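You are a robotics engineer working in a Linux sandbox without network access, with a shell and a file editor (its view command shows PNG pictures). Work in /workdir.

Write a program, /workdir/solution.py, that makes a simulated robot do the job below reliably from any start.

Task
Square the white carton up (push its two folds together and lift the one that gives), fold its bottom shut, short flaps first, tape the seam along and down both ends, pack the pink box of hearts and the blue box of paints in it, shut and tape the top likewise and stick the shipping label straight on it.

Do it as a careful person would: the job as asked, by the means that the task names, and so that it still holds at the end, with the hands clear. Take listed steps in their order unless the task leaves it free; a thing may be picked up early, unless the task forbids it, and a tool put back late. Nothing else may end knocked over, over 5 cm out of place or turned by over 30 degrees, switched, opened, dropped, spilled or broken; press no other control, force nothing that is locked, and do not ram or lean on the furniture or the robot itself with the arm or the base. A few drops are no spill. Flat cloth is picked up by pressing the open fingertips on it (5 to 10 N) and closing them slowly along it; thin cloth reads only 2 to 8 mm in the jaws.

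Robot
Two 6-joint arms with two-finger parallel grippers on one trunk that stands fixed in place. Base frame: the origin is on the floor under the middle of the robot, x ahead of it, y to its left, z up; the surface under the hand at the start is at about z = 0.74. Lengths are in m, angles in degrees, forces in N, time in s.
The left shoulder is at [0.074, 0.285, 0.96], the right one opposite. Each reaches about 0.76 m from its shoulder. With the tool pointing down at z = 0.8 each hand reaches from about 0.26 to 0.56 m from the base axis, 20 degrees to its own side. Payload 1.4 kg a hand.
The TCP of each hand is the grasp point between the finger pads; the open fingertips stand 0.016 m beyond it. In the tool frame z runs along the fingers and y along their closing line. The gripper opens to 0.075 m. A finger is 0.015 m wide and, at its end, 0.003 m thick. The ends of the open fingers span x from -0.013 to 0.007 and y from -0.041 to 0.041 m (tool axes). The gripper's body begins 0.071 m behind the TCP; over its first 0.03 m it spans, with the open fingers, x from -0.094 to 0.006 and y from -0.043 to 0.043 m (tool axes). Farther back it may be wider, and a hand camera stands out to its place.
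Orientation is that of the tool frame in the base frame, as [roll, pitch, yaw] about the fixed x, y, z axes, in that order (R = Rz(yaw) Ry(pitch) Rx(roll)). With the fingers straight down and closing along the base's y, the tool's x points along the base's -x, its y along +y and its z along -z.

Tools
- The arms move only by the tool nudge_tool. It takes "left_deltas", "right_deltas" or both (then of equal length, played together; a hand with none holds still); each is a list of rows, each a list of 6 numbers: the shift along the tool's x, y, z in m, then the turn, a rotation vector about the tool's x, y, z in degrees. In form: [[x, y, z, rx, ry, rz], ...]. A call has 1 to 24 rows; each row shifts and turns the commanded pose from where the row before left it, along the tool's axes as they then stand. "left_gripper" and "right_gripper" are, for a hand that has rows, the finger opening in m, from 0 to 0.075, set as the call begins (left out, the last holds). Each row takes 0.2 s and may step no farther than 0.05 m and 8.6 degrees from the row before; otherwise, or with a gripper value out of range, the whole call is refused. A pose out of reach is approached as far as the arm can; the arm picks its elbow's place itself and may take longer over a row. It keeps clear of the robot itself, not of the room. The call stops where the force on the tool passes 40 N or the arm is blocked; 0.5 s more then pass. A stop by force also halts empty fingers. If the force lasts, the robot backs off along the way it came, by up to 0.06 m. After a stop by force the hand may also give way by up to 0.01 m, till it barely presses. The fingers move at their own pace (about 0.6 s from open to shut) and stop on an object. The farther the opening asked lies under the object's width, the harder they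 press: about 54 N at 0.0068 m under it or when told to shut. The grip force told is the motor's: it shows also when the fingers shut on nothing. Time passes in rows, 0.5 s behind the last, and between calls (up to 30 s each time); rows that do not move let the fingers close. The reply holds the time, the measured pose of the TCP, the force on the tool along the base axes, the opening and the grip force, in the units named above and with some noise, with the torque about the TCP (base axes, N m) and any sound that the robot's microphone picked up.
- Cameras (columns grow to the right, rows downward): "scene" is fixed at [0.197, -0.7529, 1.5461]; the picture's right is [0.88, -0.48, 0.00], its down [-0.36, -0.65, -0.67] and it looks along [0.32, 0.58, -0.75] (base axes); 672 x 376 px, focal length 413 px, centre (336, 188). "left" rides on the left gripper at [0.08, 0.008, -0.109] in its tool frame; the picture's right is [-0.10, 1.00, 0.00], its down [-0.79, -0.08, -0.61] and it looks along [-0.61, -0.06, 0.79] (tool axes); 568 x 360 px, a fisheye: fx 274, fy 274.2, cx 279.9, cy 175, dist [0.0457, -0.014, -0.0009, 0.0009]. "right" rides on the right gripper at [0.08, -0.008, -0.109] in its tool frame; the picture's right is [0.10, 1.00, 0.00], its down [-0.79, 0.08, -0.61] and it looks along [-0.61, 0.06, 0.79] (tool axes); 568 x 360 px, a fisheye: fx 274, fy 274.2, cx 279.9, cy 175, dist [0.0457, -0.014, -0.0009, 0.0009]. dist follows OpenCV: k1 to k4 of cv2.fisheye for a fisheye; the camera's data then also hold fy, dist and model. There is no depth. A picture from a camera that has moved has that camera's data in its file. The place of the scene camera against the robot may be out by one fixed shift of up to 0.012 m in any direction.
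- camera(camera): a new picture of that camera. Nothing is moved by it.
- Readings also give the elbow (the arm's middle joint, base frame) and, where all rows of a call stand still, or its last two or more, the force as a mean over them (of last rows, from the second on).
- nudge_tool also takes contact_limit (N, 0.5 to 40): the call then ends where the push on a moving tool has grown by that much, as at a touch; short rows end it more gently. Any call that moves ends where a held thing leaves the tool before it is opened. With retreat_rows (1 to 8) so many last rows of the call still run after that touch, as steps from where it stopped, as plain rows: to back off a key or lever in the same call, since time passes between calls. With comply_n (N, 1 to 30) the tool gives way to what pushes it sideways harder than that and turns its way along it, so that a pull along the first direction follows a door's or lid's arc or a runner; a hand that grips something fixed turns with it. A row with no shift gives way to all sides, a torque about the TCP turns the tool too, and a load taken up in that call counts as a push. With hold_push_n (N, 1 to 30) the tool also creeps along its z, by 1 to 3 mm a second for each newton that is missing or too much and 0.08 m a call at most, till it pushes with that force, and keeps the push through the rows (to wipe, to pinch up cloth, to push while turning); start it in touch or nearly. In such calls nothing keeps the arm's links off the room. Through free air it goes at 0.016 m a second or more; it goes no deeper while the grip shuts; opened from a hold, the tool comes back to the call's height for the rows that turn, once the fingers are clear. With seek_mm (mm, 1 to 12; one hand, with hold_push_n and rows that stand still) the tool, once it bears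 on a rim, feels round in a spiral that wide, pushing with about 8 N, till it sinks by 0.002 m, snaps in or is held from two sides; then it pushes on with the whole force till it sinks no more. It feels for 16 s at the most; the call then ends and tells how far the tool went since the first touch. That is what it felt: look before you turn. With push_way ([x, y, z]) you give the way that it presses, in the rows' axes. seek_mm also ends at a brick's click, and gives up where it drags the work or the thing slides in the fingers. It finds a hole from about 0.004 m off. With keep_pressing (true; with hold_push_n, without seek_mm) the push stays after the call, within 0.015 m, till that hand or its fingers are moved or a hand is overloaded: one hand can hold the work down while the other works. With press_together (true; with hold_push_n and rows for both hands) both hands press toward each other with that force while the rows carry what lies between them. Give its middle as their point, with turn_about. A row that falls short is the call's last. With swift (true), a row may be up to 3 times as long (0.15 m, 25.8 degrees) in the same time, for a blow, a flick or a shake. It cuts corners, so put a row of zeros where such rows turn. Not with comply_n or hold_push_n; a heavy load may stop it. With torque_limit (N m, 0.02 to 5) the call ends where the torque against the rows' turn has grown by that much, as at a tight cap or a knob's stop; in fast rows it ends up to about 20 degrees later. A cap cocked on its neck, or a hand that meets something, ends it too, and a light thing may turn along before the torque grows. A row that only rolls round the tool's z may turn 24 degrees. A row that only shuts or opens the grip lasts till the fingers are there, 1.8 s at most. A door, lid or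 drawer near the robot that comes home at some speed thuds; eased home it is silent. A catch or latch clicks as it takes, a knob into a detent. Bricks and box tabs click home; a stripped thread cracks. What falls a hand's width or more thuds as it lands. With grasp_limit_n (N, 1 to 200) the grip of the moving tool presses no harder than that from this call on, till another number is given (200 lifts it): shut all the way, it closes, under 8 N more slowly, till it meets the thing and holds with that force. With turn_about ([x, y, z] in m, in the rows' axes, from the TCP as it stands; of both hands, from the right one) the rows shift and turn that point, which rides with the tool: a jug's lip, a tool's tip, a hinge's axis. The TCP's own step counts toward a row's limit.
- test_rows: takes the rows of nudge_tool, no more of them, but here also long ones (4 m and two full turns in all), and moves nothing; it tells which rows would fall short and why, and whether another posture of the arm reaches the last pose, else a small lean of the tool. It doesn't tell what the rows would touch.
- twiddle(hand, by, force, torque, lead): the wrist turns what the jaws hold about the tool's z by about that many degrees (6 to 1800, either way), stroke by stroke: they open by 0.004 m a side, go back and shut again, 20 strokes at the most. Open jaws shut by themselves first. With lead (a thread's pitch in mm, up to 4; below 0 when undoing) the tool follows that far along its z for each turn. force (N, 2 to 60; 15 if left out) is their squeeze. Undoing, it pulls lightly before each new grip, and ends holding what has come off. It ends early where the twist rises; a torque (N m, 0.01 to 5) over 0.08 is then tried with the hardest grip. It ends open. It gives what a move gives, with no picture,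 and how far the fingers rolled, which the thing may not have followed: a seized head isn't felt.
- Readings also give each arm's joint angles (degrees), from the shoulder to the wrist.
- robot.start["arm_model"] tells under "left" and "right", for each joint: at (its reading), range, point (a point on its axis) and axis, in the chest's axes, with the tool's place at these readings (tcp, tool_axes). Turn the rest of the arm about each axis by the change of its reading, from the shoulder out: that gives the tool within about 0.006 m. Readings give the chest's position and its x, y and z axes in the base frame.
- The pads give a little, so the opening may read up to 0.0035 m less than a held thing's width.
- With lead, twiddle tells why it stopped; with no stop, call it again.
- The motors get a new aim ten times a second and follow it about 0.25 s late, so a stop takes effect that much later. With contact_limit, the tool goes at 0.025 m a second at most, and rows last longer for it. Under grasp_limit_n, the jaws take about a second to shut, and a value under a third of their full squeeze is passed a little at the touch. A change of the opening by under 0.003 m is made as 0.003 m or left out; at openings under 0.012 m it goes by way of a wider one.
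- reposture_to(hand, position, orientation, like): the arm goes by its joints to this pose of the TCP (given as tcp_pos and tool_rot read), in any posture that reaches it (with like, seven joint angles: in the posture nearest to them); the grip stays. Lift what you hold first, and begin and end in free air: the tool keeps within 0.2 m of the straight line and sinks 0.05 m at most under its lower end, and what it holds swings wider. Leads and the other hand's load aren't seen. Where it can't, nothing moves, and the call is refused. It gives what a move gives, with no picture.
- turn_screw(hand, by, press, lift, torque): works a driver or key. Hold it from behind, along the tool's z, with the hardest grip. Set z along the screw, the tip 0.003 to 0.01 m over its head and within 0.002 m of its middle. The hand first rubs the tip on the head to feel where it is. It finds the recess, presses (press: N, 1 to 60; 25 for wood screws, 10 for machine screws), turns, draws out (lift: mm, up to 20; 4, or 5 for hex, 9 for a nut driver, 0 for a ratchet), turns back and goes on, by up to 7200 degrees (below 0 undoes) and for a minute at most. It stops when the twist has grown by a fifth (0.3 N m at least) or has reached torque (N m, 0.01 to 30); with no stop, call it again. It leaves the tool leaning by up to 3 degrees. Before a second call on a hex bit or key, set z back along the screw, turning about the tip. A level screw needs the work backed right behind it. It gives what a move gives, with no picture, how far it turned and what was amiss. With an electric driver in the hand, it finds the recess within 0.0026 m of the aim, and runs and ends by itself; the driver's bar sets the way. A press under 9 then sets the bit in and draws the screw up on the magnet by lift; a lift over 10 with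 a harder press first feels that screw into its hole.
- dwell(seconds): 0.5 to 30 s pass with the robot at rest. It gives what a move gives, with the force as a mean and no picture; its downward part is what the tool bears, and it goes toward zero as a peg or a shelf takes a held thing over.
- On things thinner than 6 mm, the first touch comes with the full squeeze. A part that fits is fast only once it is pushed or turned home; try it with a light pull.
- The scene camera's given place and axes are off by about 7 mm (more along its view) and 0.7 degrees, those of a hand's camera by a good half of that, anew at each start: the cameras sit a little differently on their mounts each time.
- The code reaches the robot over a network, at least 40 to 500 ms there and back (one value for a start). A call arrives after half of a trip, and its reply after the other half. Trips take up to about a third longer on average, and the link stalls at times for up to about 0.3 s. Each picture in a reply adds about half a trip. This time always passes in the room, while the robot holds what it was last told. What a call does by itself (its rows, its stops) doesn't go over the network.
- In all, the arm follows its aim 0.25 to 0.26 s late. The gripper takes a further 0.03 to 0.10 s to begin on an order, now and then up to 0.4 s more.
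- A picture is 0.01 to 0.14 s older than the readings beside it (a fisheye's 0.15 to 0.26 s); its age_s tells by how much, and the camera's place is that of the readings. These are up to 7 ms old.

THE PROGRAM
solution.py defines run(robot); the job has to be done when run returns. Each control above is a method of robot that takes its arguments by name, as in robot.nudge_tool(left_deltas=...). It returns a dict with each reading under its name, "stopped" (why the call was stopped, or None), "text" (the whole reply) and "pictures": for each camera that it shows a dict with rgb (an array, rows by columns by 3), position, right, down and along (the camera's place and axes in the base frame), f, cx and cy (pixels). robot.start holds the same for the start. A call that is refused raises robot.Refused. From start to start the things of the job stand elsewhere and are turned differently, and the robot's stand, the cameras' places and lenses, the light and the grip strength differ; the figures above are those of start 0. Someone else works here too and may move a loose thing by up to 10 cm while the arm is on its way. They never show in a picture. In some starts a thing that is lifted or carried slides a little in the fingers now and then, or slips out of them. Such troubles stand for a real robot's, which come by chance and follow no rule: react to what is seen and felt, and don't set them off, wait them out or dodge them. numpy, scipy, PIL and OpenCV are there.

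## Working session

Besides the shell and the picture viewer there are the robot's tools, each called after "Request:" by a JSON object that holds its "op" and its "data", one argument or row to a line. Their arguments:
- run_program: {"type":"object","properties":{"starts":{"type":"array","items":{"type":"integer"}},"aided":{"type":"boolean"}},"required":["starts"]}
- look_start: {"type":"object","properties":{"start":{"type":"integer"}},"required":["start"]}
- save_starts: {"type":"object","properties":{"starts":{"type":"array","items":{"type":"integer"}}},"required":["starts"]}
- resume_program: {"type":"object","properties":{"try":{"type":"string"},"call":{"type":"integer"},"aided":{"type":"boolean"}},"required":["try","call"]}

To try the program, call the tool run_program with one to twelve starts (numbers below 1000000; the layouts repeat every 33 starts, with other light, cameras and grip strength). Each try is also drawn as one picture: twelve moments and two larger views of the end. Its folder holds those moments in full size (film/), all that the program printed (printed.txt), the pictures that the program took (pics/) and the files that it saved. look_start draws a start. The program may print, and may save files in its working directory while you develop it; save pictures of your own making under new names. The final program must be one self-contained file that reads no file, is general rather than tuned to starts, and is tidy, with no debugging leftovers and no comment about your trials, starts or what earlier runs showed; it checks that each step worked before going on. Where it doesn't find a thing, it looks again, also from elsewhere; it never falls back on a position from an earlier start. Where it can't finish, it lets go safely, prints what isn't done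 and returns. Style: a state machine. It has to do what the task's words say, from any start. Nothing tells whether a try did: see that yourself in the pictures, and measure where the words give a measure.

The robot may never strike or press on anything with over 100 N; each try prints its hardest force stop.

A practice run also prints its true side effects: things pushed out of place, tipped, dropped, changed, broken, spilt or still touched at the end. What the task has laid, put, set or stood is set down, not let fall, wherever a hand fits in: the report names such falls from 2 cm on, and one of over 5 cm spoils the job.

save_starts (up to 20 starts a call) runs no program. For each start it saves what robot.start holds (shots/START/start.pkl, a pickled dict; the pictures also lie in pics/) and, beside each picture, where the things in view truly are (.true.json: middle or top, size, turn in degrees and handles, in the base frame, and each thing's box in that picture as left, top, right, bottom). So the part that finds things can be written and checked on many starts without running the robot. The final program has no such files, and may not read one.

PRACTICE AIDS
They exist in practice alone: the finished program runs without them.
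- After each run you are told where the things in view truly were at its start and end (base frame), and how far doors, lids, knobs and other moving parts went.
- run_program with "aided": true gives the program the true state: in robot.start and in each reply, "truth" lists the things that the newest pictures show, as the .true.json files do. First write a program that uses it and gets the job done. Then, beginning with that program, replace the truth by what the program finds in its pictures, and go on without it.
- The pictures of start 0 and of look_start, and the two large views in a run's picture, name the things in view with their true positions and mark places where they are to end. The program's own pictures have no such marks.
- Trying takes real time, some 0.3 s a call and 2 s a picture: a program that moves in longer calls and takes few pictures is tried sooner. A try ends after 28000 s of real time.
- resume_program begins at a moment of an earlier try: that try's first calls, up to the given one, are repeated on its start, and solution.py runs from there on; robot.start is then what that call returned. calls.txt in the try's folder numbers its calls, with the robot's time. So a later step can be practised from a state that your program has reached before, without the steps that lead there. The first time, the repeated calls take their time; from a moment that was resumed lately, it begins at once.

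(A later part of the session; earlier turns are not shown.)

View /workdir/v/s0_scene.png

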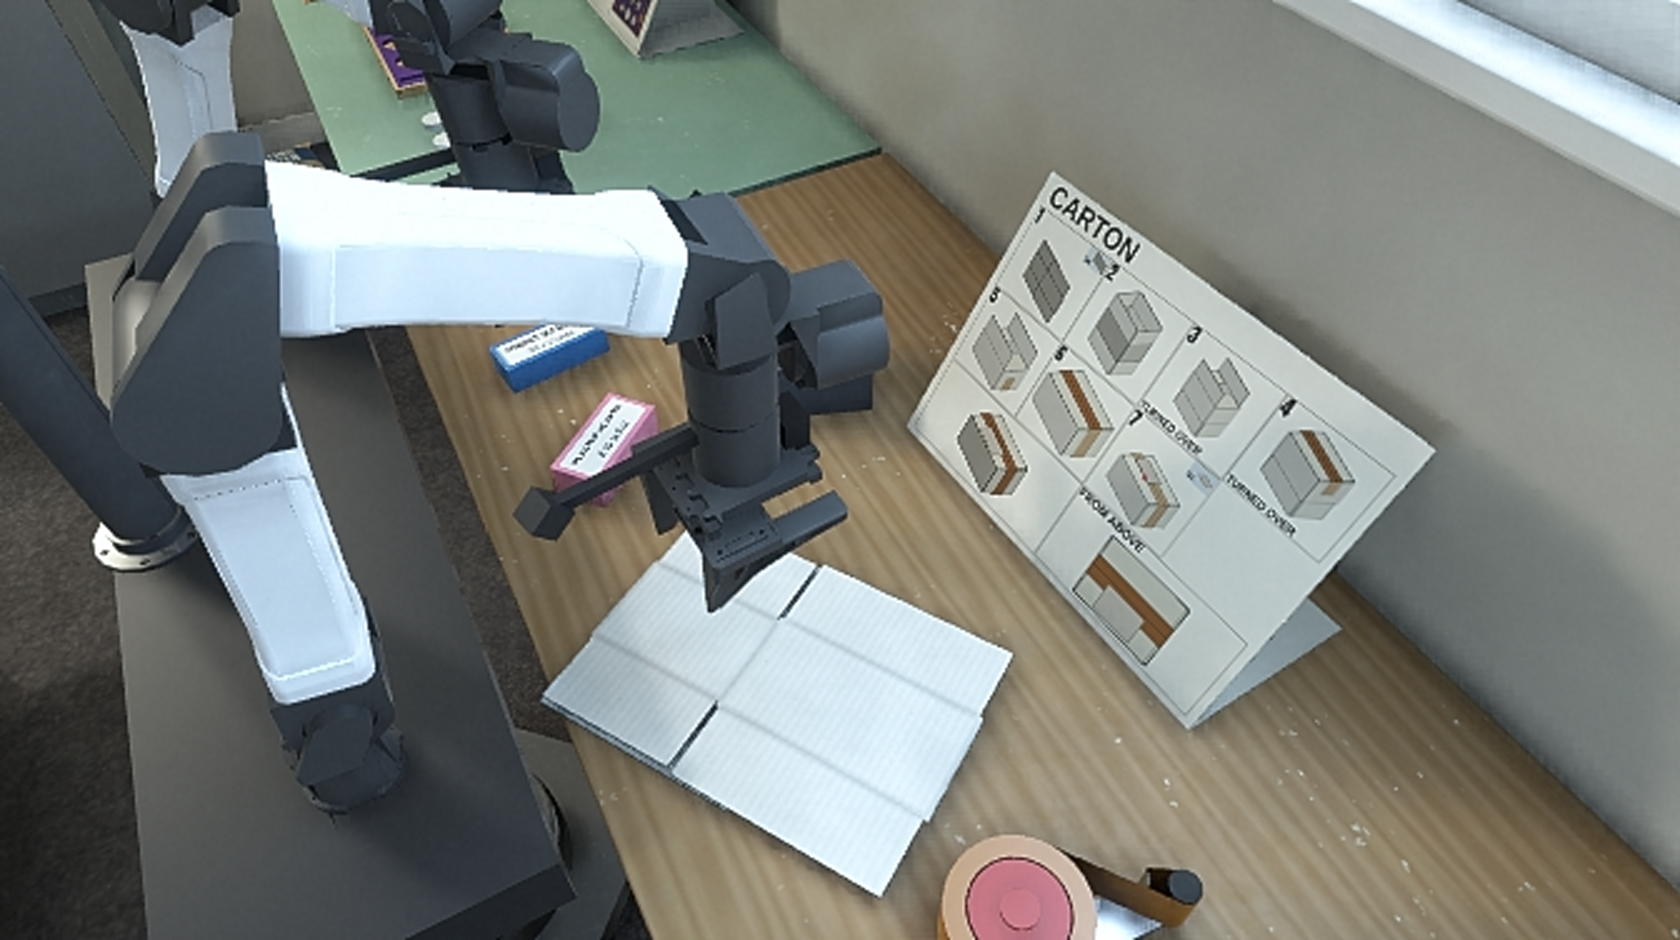

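View /workdir/v/s0_right.png

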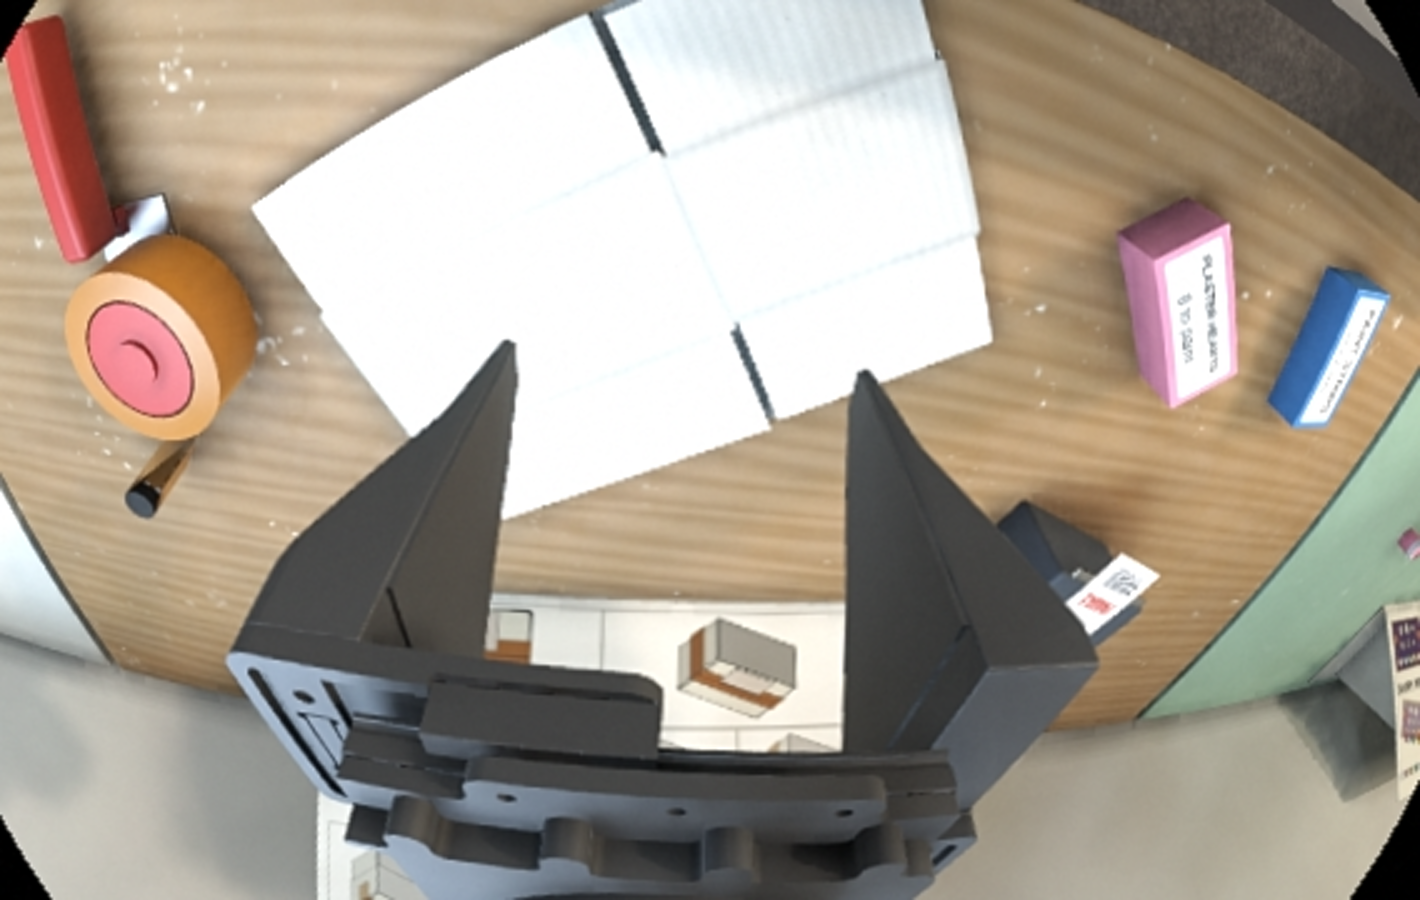

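```bash
cd /workdir; python3 -c "
import pickle,cv2,numpy as np
for k in range(4):
  ims=[]
  for s in range(k*9,min(33,k*9+9)):
    d=pickle.load(open(f'shots/{s}/start.pkl','rb'))
    im=d['pictures']['scene']['rgb'][...,::-1].copy()
    cv2.putText(im,str(s),(5,25),0,1,(0,255,255),2)
    ims.append(im)
    print(s,d['pictures']['scene']['position'],d['pictures']['scene']['along'],d['pictures']['scene']['f'],d['left_tcp_pos'],d['right_tcp_pos'],d['chest position'],im.shape,d['pictures']['left']['rgb'].shape)
  while len(ims)<9: ims.append(np.zeros_like(ims[0]))
  cv2.imwrite(f'v/m{k}.png',np.vstack([np.hstack(ims[i*3:i*3+3]) for i in range(3)]))
"
```

```text
0 [ 0.197  -0.7529  1.5461] [ 0.3202  0.5835 -0.7463] 413.2 [0.272, 0.0269, 0.9814] [0.3173, -0.3159, 0.954] [0.0001, 0.0001, 0.9601] (376, 672, 3) (360, 568, 3)
1 [ 0.0889 -1.0341  1.6444] [ 0.2518  0.7676 -0.5894] 516.5 [0.317, 0.1117, 0.9548] [0.3543, -0.1723, 0.9552] [0.0001, 0.0002, 0.9601] (376, 672, 3) (360, 568, 3)
2 [ 0.1933 -0.7643  1.3854] [ 0.3825  0.7028 -0.5998] 463.8 [0.2867, 0.4289, 0.9825] [0.3355, -0.2067, 0.9844] [-0.0, -0.0, 0.96] (376, 672, 3) (360, 568, 3)
3 [ 0.1459 -0.6508  1.958 ] [ 0.2793  0.4687 -0.838 ] 516.5 [0.2453, 0.4822, 1.0003] [0.255, -0.0914, 1.0099] [-0.0, 0.0001, 0.9601] (376, 672, 3) (360, 568, 3)
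4 [ 0.0964 -0.8722  1.6284] [ 0.3372  0.7026 -0.6266] 516.5 [0.3123, 0.5355, 0.9548] [0.3164, -0.1002, 0.955] [0.0002, 0.0, 0.96] (376, 672, 3) (360, 568, 3)
5 [ 0.2544 -0.5911  1.5762] [ 0.2429  0.5815 -0.7764] 421.0 [0.296, 0.1567, 1.0258] [0.3054, -0.1328, 0.9549] [-0.0001, 0.0001, 0.9601] (376, 672, 3) (360, 568, 3)
6 [-0.0025 -0.823   1.3975] [ 0.5205  0.6265 -0.5802] 516.5 [0.261, 0.0864, 0.9994] [0.3258, -0.2217, 0.9544] [0.0001, -0.0001, 0.9599] (376, 672, 3) (360, 568, 3)
7 [ 0.0023 -1.0229  1.645 ] [ 0.3651  0.6879 -0.6273] 516.5 [0.2984, 0.3986, 0.9533] [0.2827, -0.2787, 1.0033] [-0.0, 0.0001, 0.9601] (376, 672, 3) (360, 568, 3)
8 [ 0.0571 -0.8278  1.7418] [ 0.415   0.5899 -0.6926] 516.5 [0.295, 0.1556, 1.008] [0.2594, -0.0784, 0.9782] [0.0002, -0.0001, 0.9599] (376, 672, 3) (360, 568, 3)
9 [ 0.2647 -0.9669  1.638 ] [ 0.2347  0.7688 -0.5949] 516.5 [0.3439, 0.2414, 0.9984] [0.2688, -0.0478, 0.9544] [0.0001, 0.0, 0.96] (376, 672, 3) (360, 568, 3)
10 [-0.1247 -0.7765  2.1471] [ 0.3945  0.4916 -0.7763] 516.5 [0.3011, 0.1429, 0.9839] [0.3127, -0.1159, 0.9549] [-0.0001, 0.0, 0.9598] (376, 672, 3) (360, 568, 3)
11 [ 0.3203 -0.5865  1.4487] [ 0.129   0.6972 -0.7052] 380.9 [0.3371, 0.2049, 0.9537] [0.2677, -0.043, 0.9549] [-0.0, 0.0001, 0.9601] (376, 672, 3) (360, 568, 3)
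12 [-0.0734  0.3572  1.6512] [ 0.5308 -0.3177 -0.7857] 506.1 [0.3317, 0.5149, 0.9565] [0.3681, -0.2064, 0.9543] [-0.0001, 0.0001, 0.96] (376, 672, 3) (360, 568, 3)
13 [ 0.0528 -0.8384  1.8357] [ 0.3506  0.5658 -0.7463] 516.5 [0.3125, 0.1148, 0.9874] [0.3555, -0.1695, 0.9551] [-0.0, 0.0, 0.96] (376, 672, 3) (360, 568, 3)
14 [ 0.1959 -0.5673  1.5168] [ 0.4239  0.5871 -0.6896] 468.5 [0.2759, 0.1853, 1.0241] [0.2664, -0.0482, 0.9552] [-0.0, 0.0001, 0.9601] (376, 672, 3) (360, 568, 3)
15 [ 0.3438 -0.6729  1.6396] [ 0.272   0.5471 -0.7917] 467.3 [0.2666, 0.0565, 0.9553] [0.3534, -0.1707, 0.9549] [-0.0, 0.0001, 0.96] (376, 672, 3) (360, 568, 3)
16 [-0.0029 -0.6012  1.5032] [ 0.5291  0.5265 -0.6655] 473.4 [0.2851, 0.4247, 0.9783] [0.3706, -0.2704, 0.9547] [0.0001, -0.0, 0.9599] (376, 672, 3) (360, 568, 3)
17 [ 0.3452 -0.544   1.5153] [ 0.2315  0.6263 -0.7444] 406.4 [0.2912, 0.1618, 0.9941] [0.3059, -0.1283, 1.011] [-0.0, 0.0, 0.9602] (376, 672, 3) (360, 568, 3)
18 [ 0.1108 -0.6296  1.4926] [ 0.4453  0.5674 -0.6926] 414.6 [0.2915, 0.1675, 0.9901] [0.3013, -0.142, 0.9826] [-0.0001, 0.0001, 0.96] (376, 672, 3) (360, 568, 3)
19 [ 0.2053 -0.709   1.4964] [ 0.3219  0.6453 -0.6928] 430.6 [0.3202, 0.0853, 0.9564] [0.3084, -0.1264, 0.992] [0.0001, -0.0, 0.9601] (376, 672, 3) (360, 568, 3)
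20 [0.0622 0.4122 1.6972] [ 0.3644 -0.4046 -0.8387] 336.7 [0.2658, 0.456, 1.0119] [0.3053, -0.1312, 1.0054] [0.0, 0.0001, 0.9598] (376, 672, 3) (360, 568, 3)
21 [ 0.1409 -0.9239  1.7494] [ 0.3591  0.6565 -0.6634] 516.5 [0.2871, 0.1693, 0.9962] [0.3147, -0.1088, 0.9547] [0.0001, -0.0001, 0.9599] (376, 672, 3) (360, 568, 3)
22 [ 0.2293 -0.7201  1.5896] [ 0.1793  0.6439 -0.7438] 457.6 [0.3494, 0.1834, 0.9547] [0.3079, -0.125, 0.9784] [-0.0002, -0.0, 0.9599] (376, 672, 3) (360, 568, 3)
23 [-0.1608 -0.8532  1.7531] [ 0.4917  0.5332 -0.6885] 516.5 [0.3031, 0.3863, 0.9525] [0.3117, -0.2458, 0.9864] [0.0001, -0.0001, 0.9601] (376, 672, 3) (360, 568, 3)
24 [0.4852 0.5063 1.4655] [-7.000e-04 -6.604e-01 -7.509e-01] 450.9 [0.3134, 0.1094, 0.9553] [0.3545, -0.1718, 0.9553] [0.0001, -0.0, 0.9601] (376, 672, 3) (360, 568, 3)
25 [-0.3632 -1.1133  1.9086] [ 0.4807  0.6133 -0.6268] 516.5 [0.3197, 0.0907, 0.955] [0.3039, -0.2523, 0.9537] [-0.0002, -0.0001, 0.9598] (376, 672, 3) (360, 568, 3)
26 [ 0.3675 -0.6073  1.5616] [ 0.1192  0.6319 -0.7658] 372.3 [0.3124, 0.111, 0.9556] [0.2533, -0.0967, 1.0172] [0.0001, -0.0001, 0.9602] (376, 672, 3) (360, 568, 3)
27 [ 0.2466 -0.7133  1.5344] [ 0.2892  0.6266 -0.7237] 452.5 [0.2722, 0.0215, 0.9564] [0.3533, -0.2259, 0.955] [0.0001, 0.0001, 0.96] (376, 672, 3) (360, 568, 3)
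28 [0.2015 0.546  1.6569] [ 0.1756 -0.5463 -0.819 ] 375.0 [0.2888, 0.4221, 0.9905] [0.353, -0.2338, 0.9769] [-0.0003, -0.0, 0.96] (376, 672, 3) (360, 568, 3)
29 [ 0.3495 -0.7087  1.575 ] [ 0.1728  0.6322 -0.7553] 422.1 [0.3062, 0.1292, 0.954] [0.3537, -0.1731, 0.9549] [-0.0001, -0.0002, 0.9599] (376, 672, 3) (360, 568, 3)
30 [-0.0611  0.7703  1.9514] [ 0.3194 -0.5421 -0.7773] 516.5 [0.3258, 0.5212, 0.957] [0.3036, -0.1373, 0.9546] [0.0003, -0.0001, 0.9599] (376, 672, 3) (360, 568, 3)
31 [-0.0372 -0.7375  1.4941] [ 0.4932  0.6009 -0.629 ] 516.5 [0.3416, 0.5001, 0.9542] [0.3517, -0.1762, 0.9548] [0.0001, -0.0001, 0.9601] (376, 672, 3) (360, 568, 3)
32 [ 0.2648 -0.6079  1.6194] [ 0.3076  0.5037 -0.8072] 430.3 [0.3196, 0.1031, 0.9547] [0.2942, -0.1556, 1.0119] [0.0001, -0.0002, 0.9599] (376, 672, 3) (360, 568, 3)
```

View /workdir/v/m0.png

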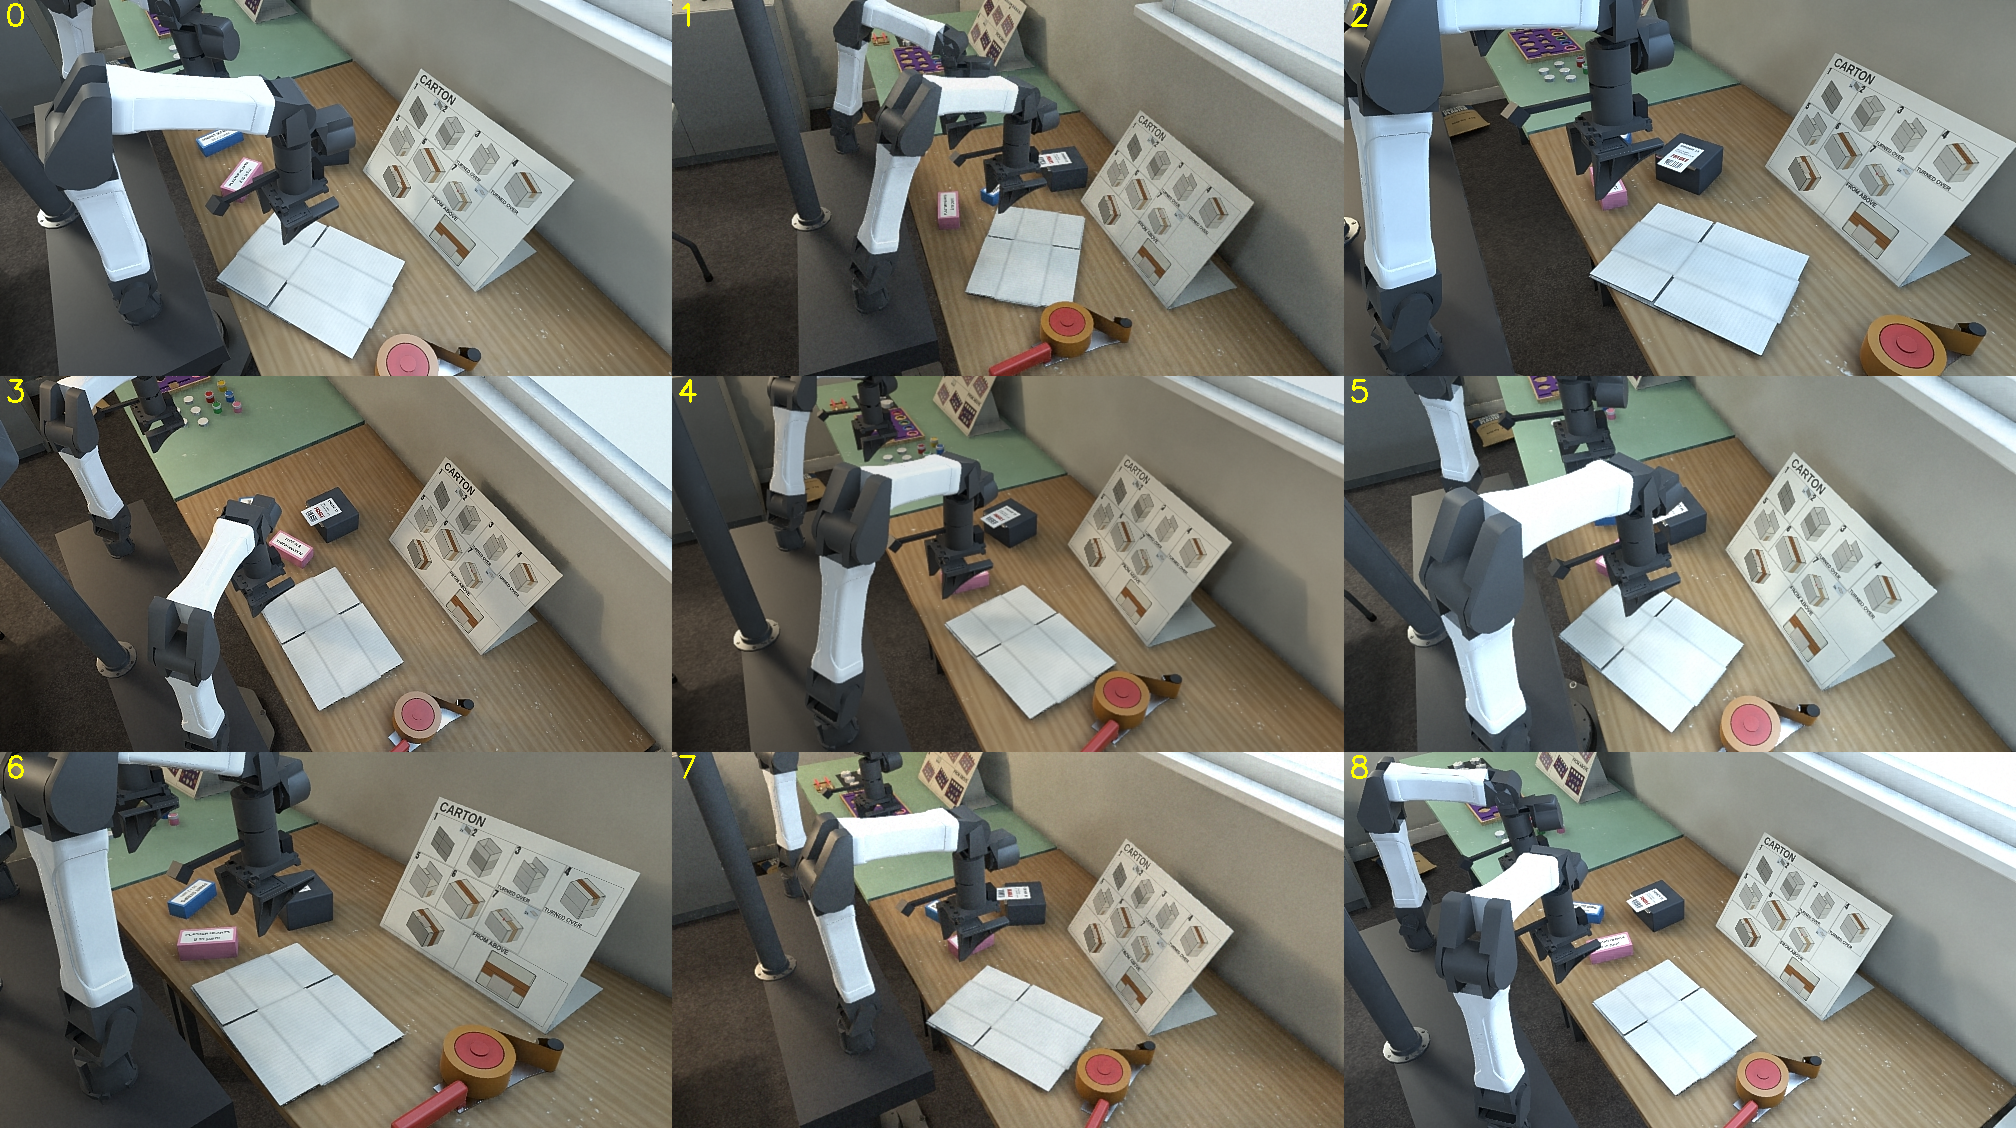

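View /workdir/v/m1.png

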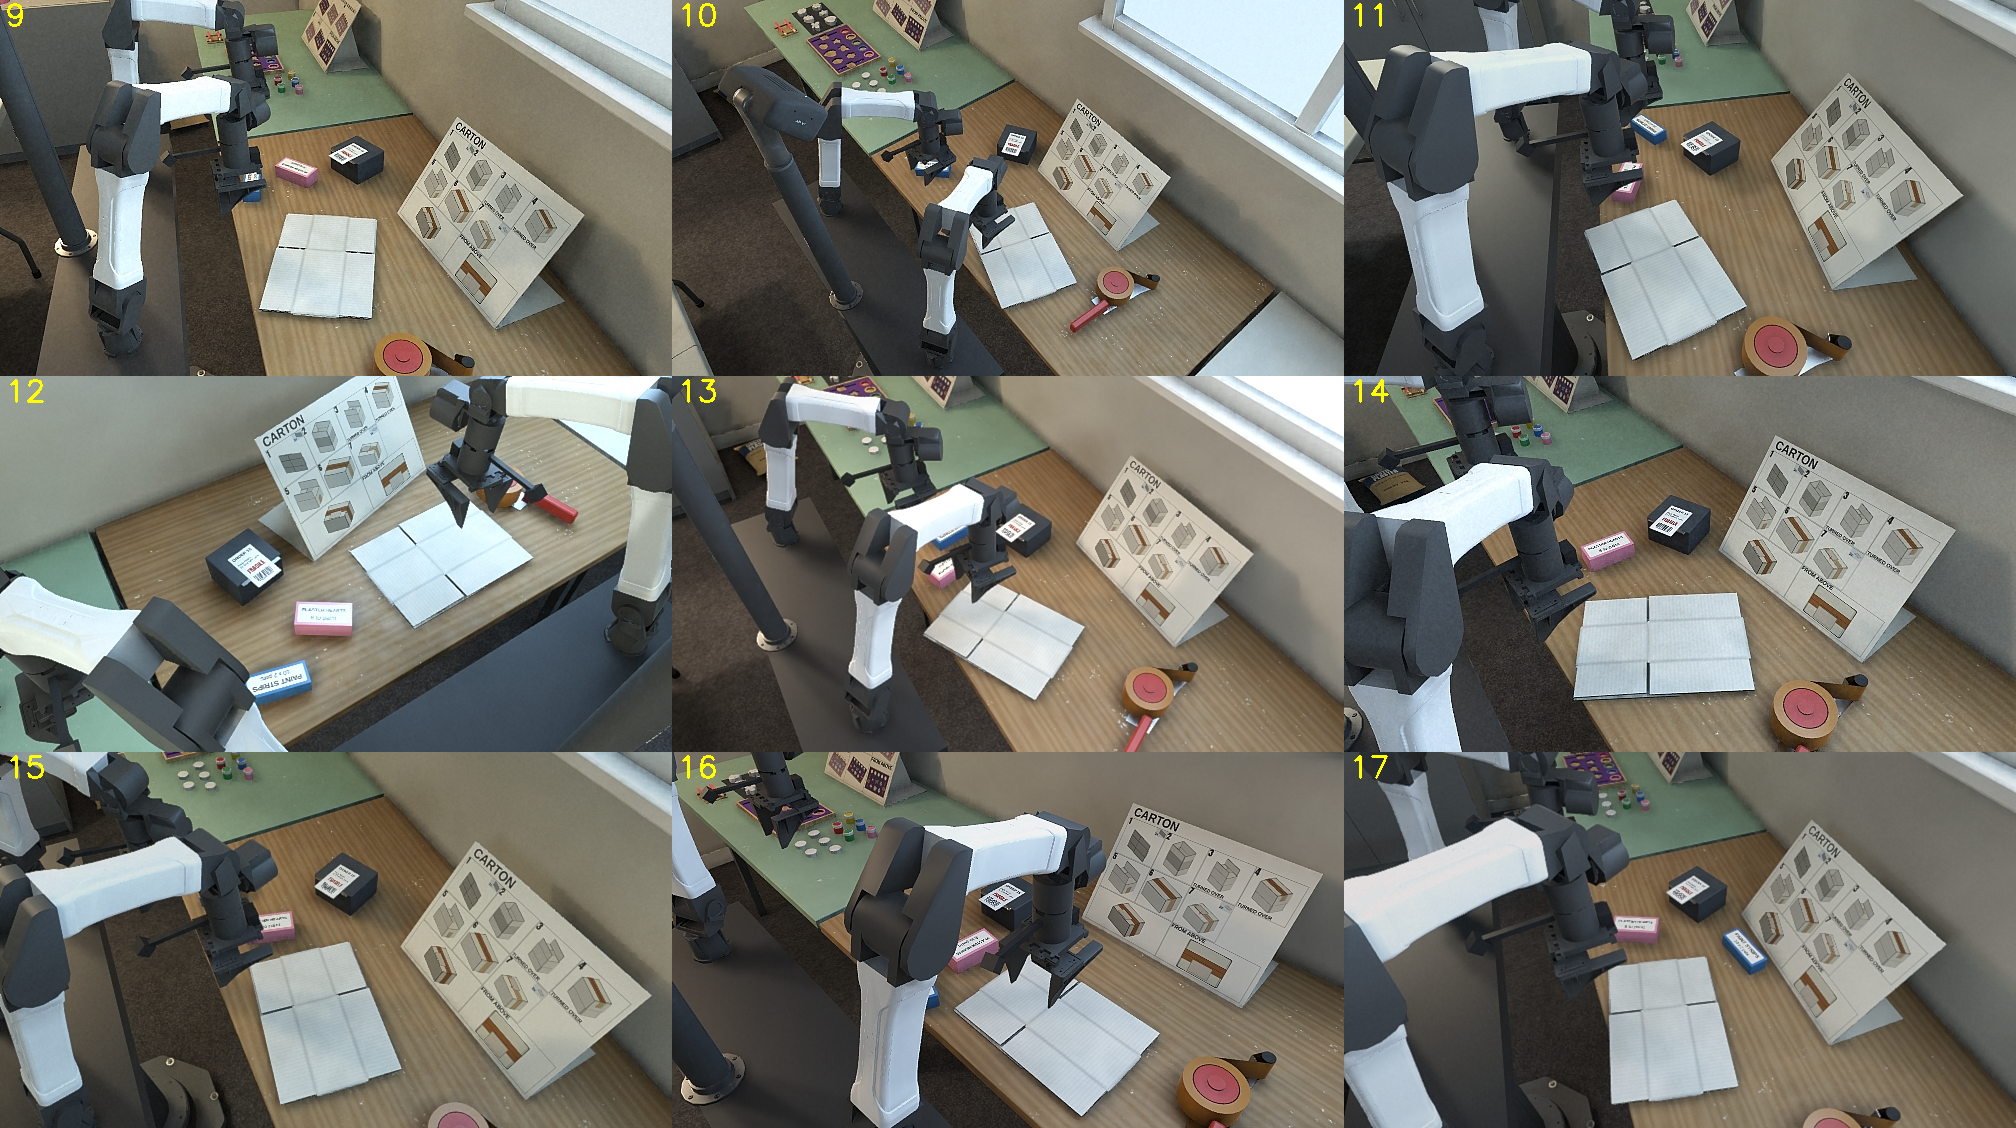

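View /workdir/v/m2.png

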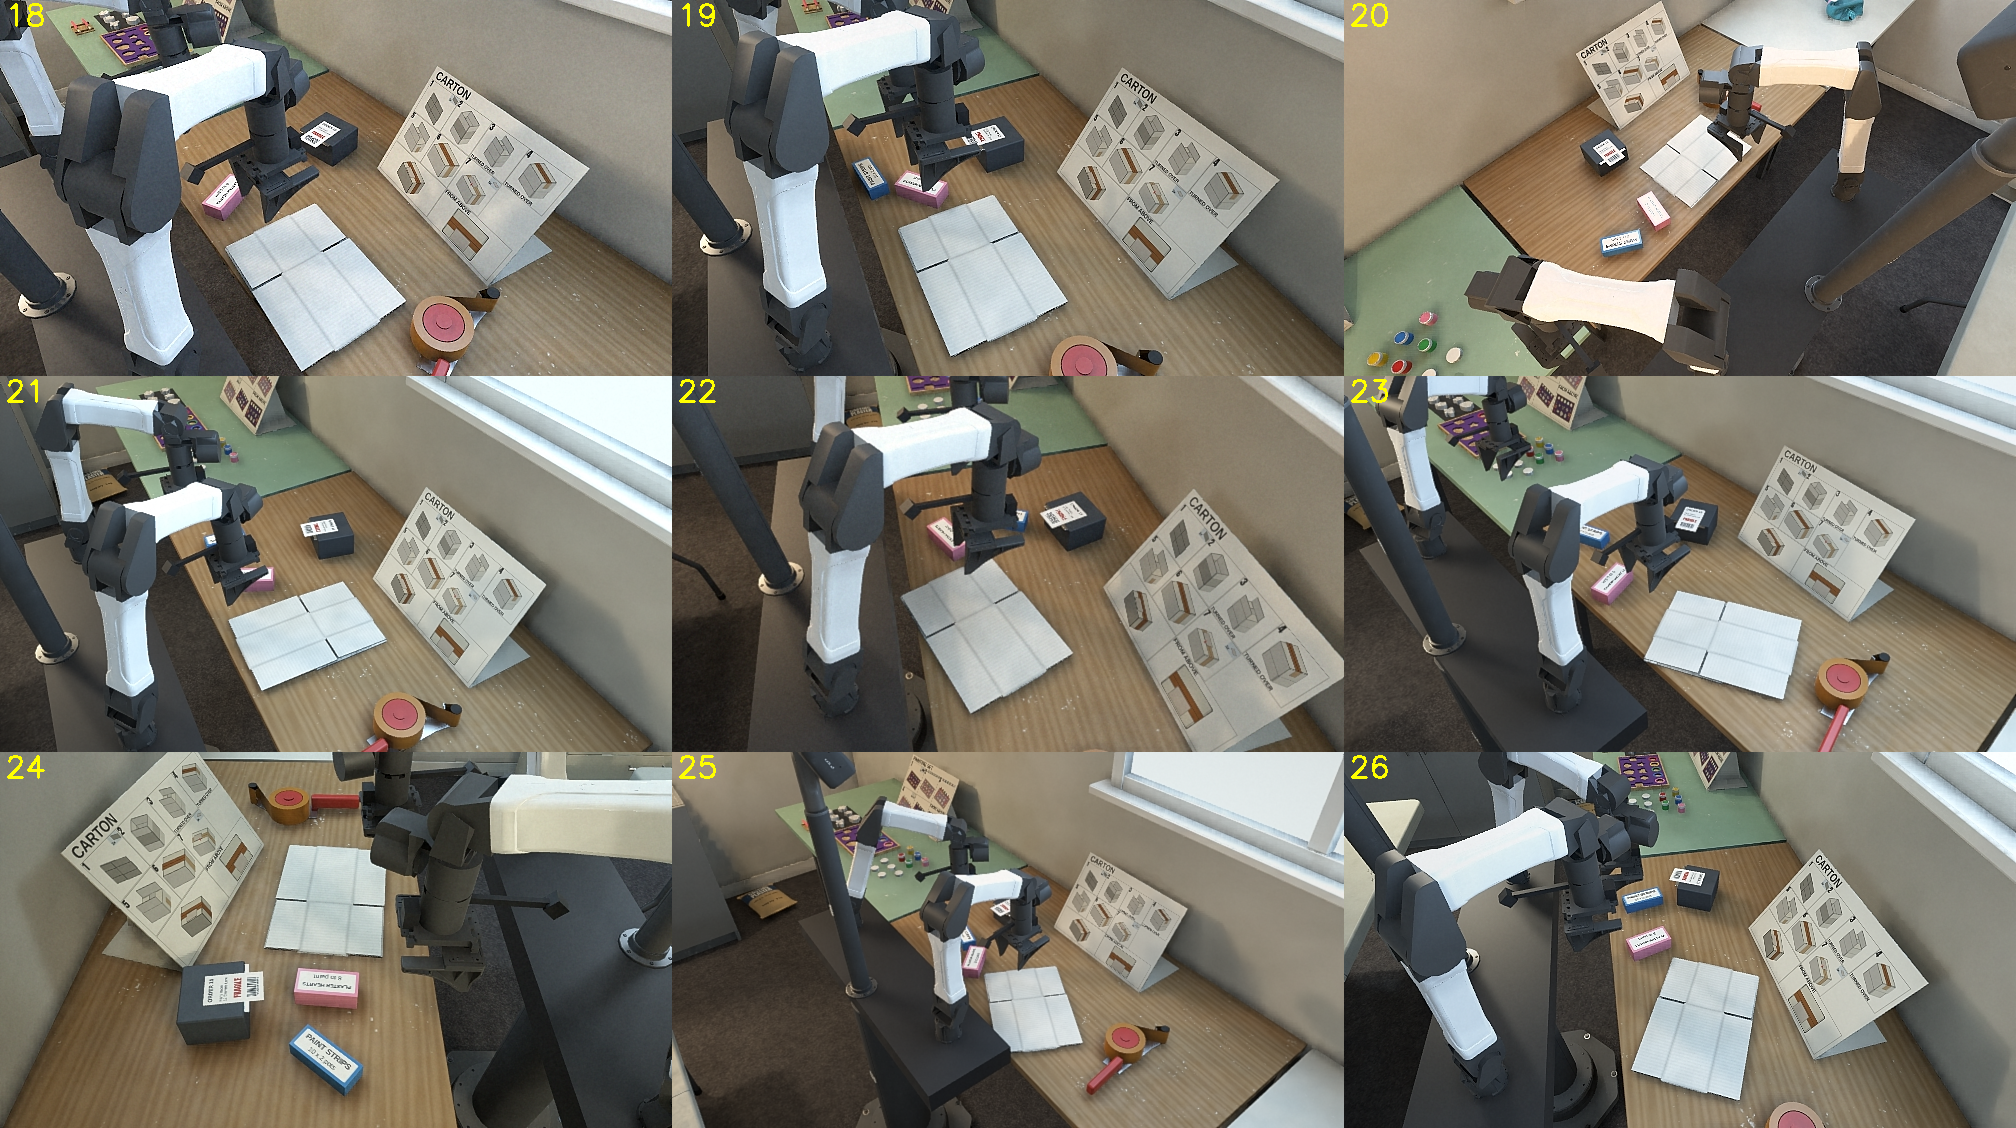

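View /workdir/v/m3.png

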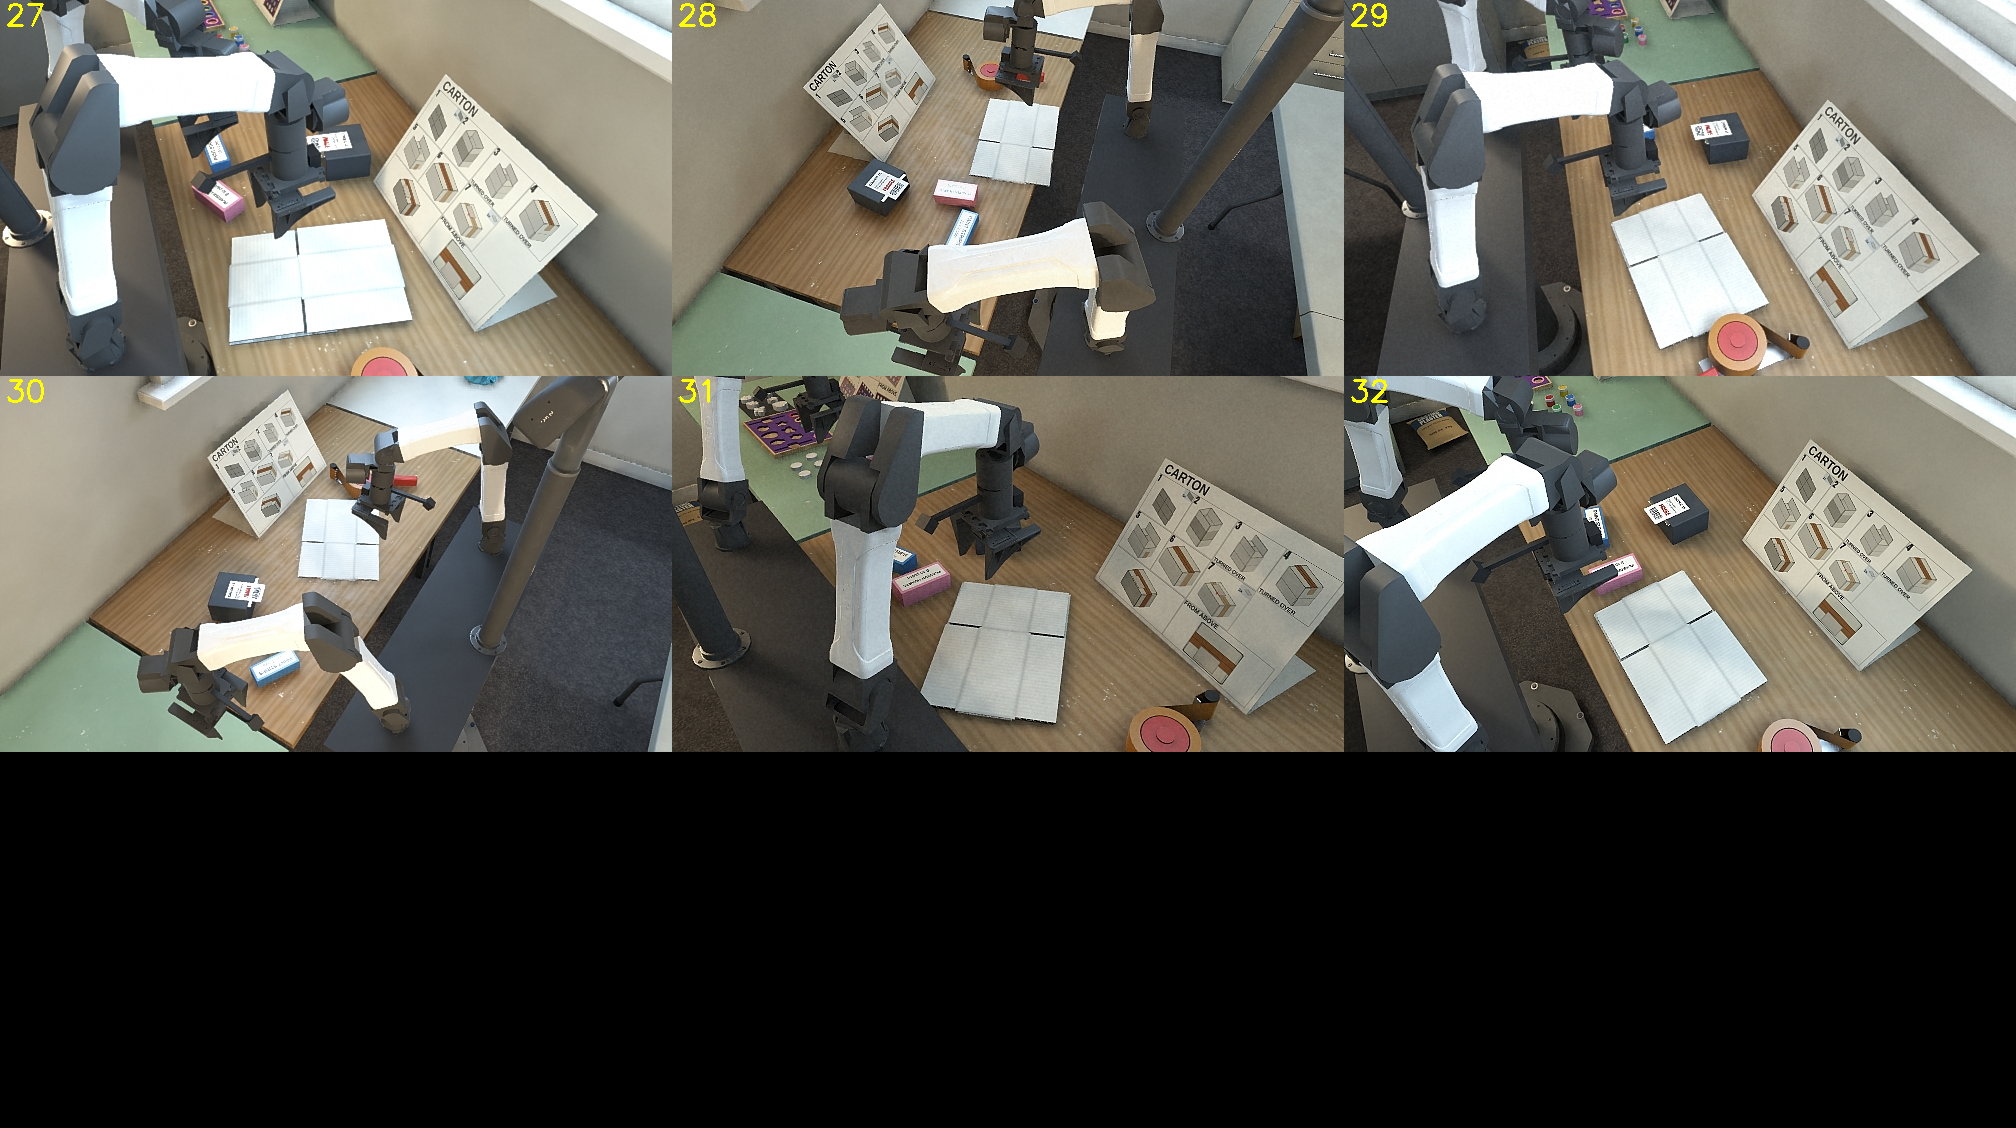

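```bash
cd /workdir
cat > kin.py <<'EOF'
import numpy as np
from scipy.spatial.transform import Rotation as Rot
def rv(v): return Rot.from_rotvec(v).as_matrix()
def logR(R): return Rot.from_matrix(R).as_rotvec()
def rpy(a): return Rot.from_euler('xyz',a,degrees=True).as_matrix()
def unit(v):
    v=np.asarray(v,float); return v/np.linalg.norm(v)
class Kin:
    def __init__(s,m,chest=(0,0,0.96)):
        k=[0,1,3,4,5,6]
        s.at=np.array(m['at'])[k]; s.rng=np.array(m['range'])[k]
        s.pt=np.array(m['point'])[k]+chest; s.ax=np.array([unit(a) for a in np.array(m['axis'])[k]])
        s.tcp=np.array(m['tcp'])+chest; s.R=np.array(m['tool_axes']).T
    def fk(s,q,full=False):
        R=np.eye(3);t=np.zeros(3);P=[];A=[]
        for i in range(6):
            P.append(R@s.pt[i]+t);A.append(R@s.ax[i])
            r=rv(s.ax[i]*np.radians(q[i]-s.at[i]))
            t=t+R@(s.pt[i]-r@s.pt[i]);R=R@r
        if full: return R@s.tcp+t,R@s.R,np.array(P),np.array(A)
        return R@s.tcp+t,R@s.R
EOF
python3 -c "
import pickle,numpy as np
from kin import *
np.set_printoptions(precision=4,suppress=True)
for st in (0,1,5):
  d=pickle.load(open(f'shots/{st}/start.pkl','rb'))
  for h in ('left','right'):
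    K=Kin(d['arm_model'][h])
    print(st,h,K.R.round(2).tolist(), rpy(d[h+'_tool_rot']).round(2).tolist())
    for q in ([0,0,90,0,90,0],):
        p,R,P,A=K.fk(q,True);print(p,R,P,A,sep='\n')
" | head -80
```

```text
0 left [[-1.0, 0.01, 0.01], [0.01, 1.0, -0.0], [-0.01, -0.0, -1.0]] [[-1.0, 0.01, 0.01], [0.01, 1.0, -0.0], [-0.01, -0.0, -1.0]]
[0.5654 0.3    1.2399]
[[-0.0001 -0.0001  1.    ]
 [ 0.0001  1.      0.0001]
 [-1.      0.0001 -0.0001]]
[[0.06   0.3    0.9191]
 [0.08   0.3    0.96  ]
 [0.08   0.3    1.224 ]
 [0.325  0.3    1.284 ]
 [0.399  0.3    1.3235]
 [0.4343 0.3    1.2839]]
[[ 0.      0.     -1.    ]
 [-0.0001  1.      0.    ]
 [-0.0001  1.      0.    ]
 [-0.0001  1.      0.    ]
 [ 0.0001  0.      1.    ]
 [-1.     -0.0001  0.0001]]
0 right [[-1.0, -0.02, 0.01], [-0.02, 1.0, 0.0], [-0.01, 0.0, -1.0]] [[-1.0, -0.02, 0.01], [-0.02, 1.0, 0.0], [-0.01, 0.0, -1.0]]
[ 0.5653 -0.3     1.24  ]
[[ 0. -0.  1.]
 [-0.  1.  0.]
 [-1. -0. -0.]]
[[ 0.06   -0.3     0.9191]
 [ 0.08   -0.3     0.96  ]
 [ 0.08   -0.2999  1.224 ]
 [ 0.325  -0.3     1.284 ]
 [ 0.399  -0.3     1.3235]
 [ 0.4343 -0.3     1.284 ]]
[[ 0.      0.      1.    ]
 [-0.0001  1.      0.    ]
 [-0.0001  1.      0.    ]
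 [-0.0001  1.      0.    ]
 [-0.      0.     -1.    ]
 [ 1.      0.     -0.    ]]
1 left [[-1.0, 0.0, 0.01], [0.0, 1.0, 0.0], [-0.01, 0.01, -1.0]] [[-1.0, 0.0, 0.01], [0.0, 1.0, 0.01], [-0.01, 0.01, -1.0]]
[0.5653 0.3    1.24  ]
[[-0.0001  0.      1.    ]
 [-0.      1.     -0.0001]
 [-1.     -0.0001 -0.0001]]
[[0.06   0.3    0.9191]
 [0.08   0.3    0.96  ]
 [0.0801 0.3    1.224 ]
 [0.325  0.3    1.284 ]
 [0.399  0.3    1.3235]
 [0.4343 0.3    1.284 ]]
[[ 0.      0.     -1.    ]
 [-0.      1.      0.    ]
 [-0.      1.     -0.    ]
 [-0.      1.     -0.    ]
 [ 0.0001  0.      1.    ]
 [-1.      0.0001  0.0001]]
1 right [[-1.0, -0.01, 0.0], [-0.01, 1.0, 0.01], [-0.0, 0.01, -1.0]] [[-1.0, -0.01, 0.0], [-0.01, 1.0, 0.01], [-0.0, 0.01, -1.0]]
[ 0.5653 -0.3001  1.2401]
[[ 0.0002  0.0001  1.    ]
 [ 0.      1.     -0.0001]
 [-1.      0.0001  0.0001]]
[[ 0.06   -0.3     0.9191]
 [ 0.08   -0.3     0.96  ]
 [ 0.08   -0.3     1.2241]
 [ 0.325  -0.3     1.284 ]
 [ 0.399  -0.3     1.3235]
 [ 0.4343 -0.3     1.284 ]]
[[ 0.      0.      1.    ]
 [ 0.0001  1.      0.    ]
 [ 0.0001  1.      0.    ]
 [ 0.0001  1.     -0.    ]
 [ 0.0001 -0.     -1.    ]
 [ 1.     -0.0001  0.0001]]
5 left [[-1.0, 0.01, 0.01], [0.01, 1.0, 0.0], [-0.01, 0.0, -1.0]] [[-1.0, 0.01, 0.01], [0.01, 1.0, 0.0], [-0.01, 0.0, -1.0]]
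[0.5652 0.3    1.24  ]
[[-0.     -0.      1.    ]
 [ 0.      1.     -0.0001]
 [-1.     -0.     -0.0001]]
[[0.06   0.3    0.9191]
 [0.0799 0.3    0.96  ]
 [0.08   0.3    1.2241]
 [0.325  0.3    1.284 ]
 [0.3989 0.3    1.3235]
 [0.4343 0.3    1.284 ]]
[[ 0.      0.     -1.    ]
```

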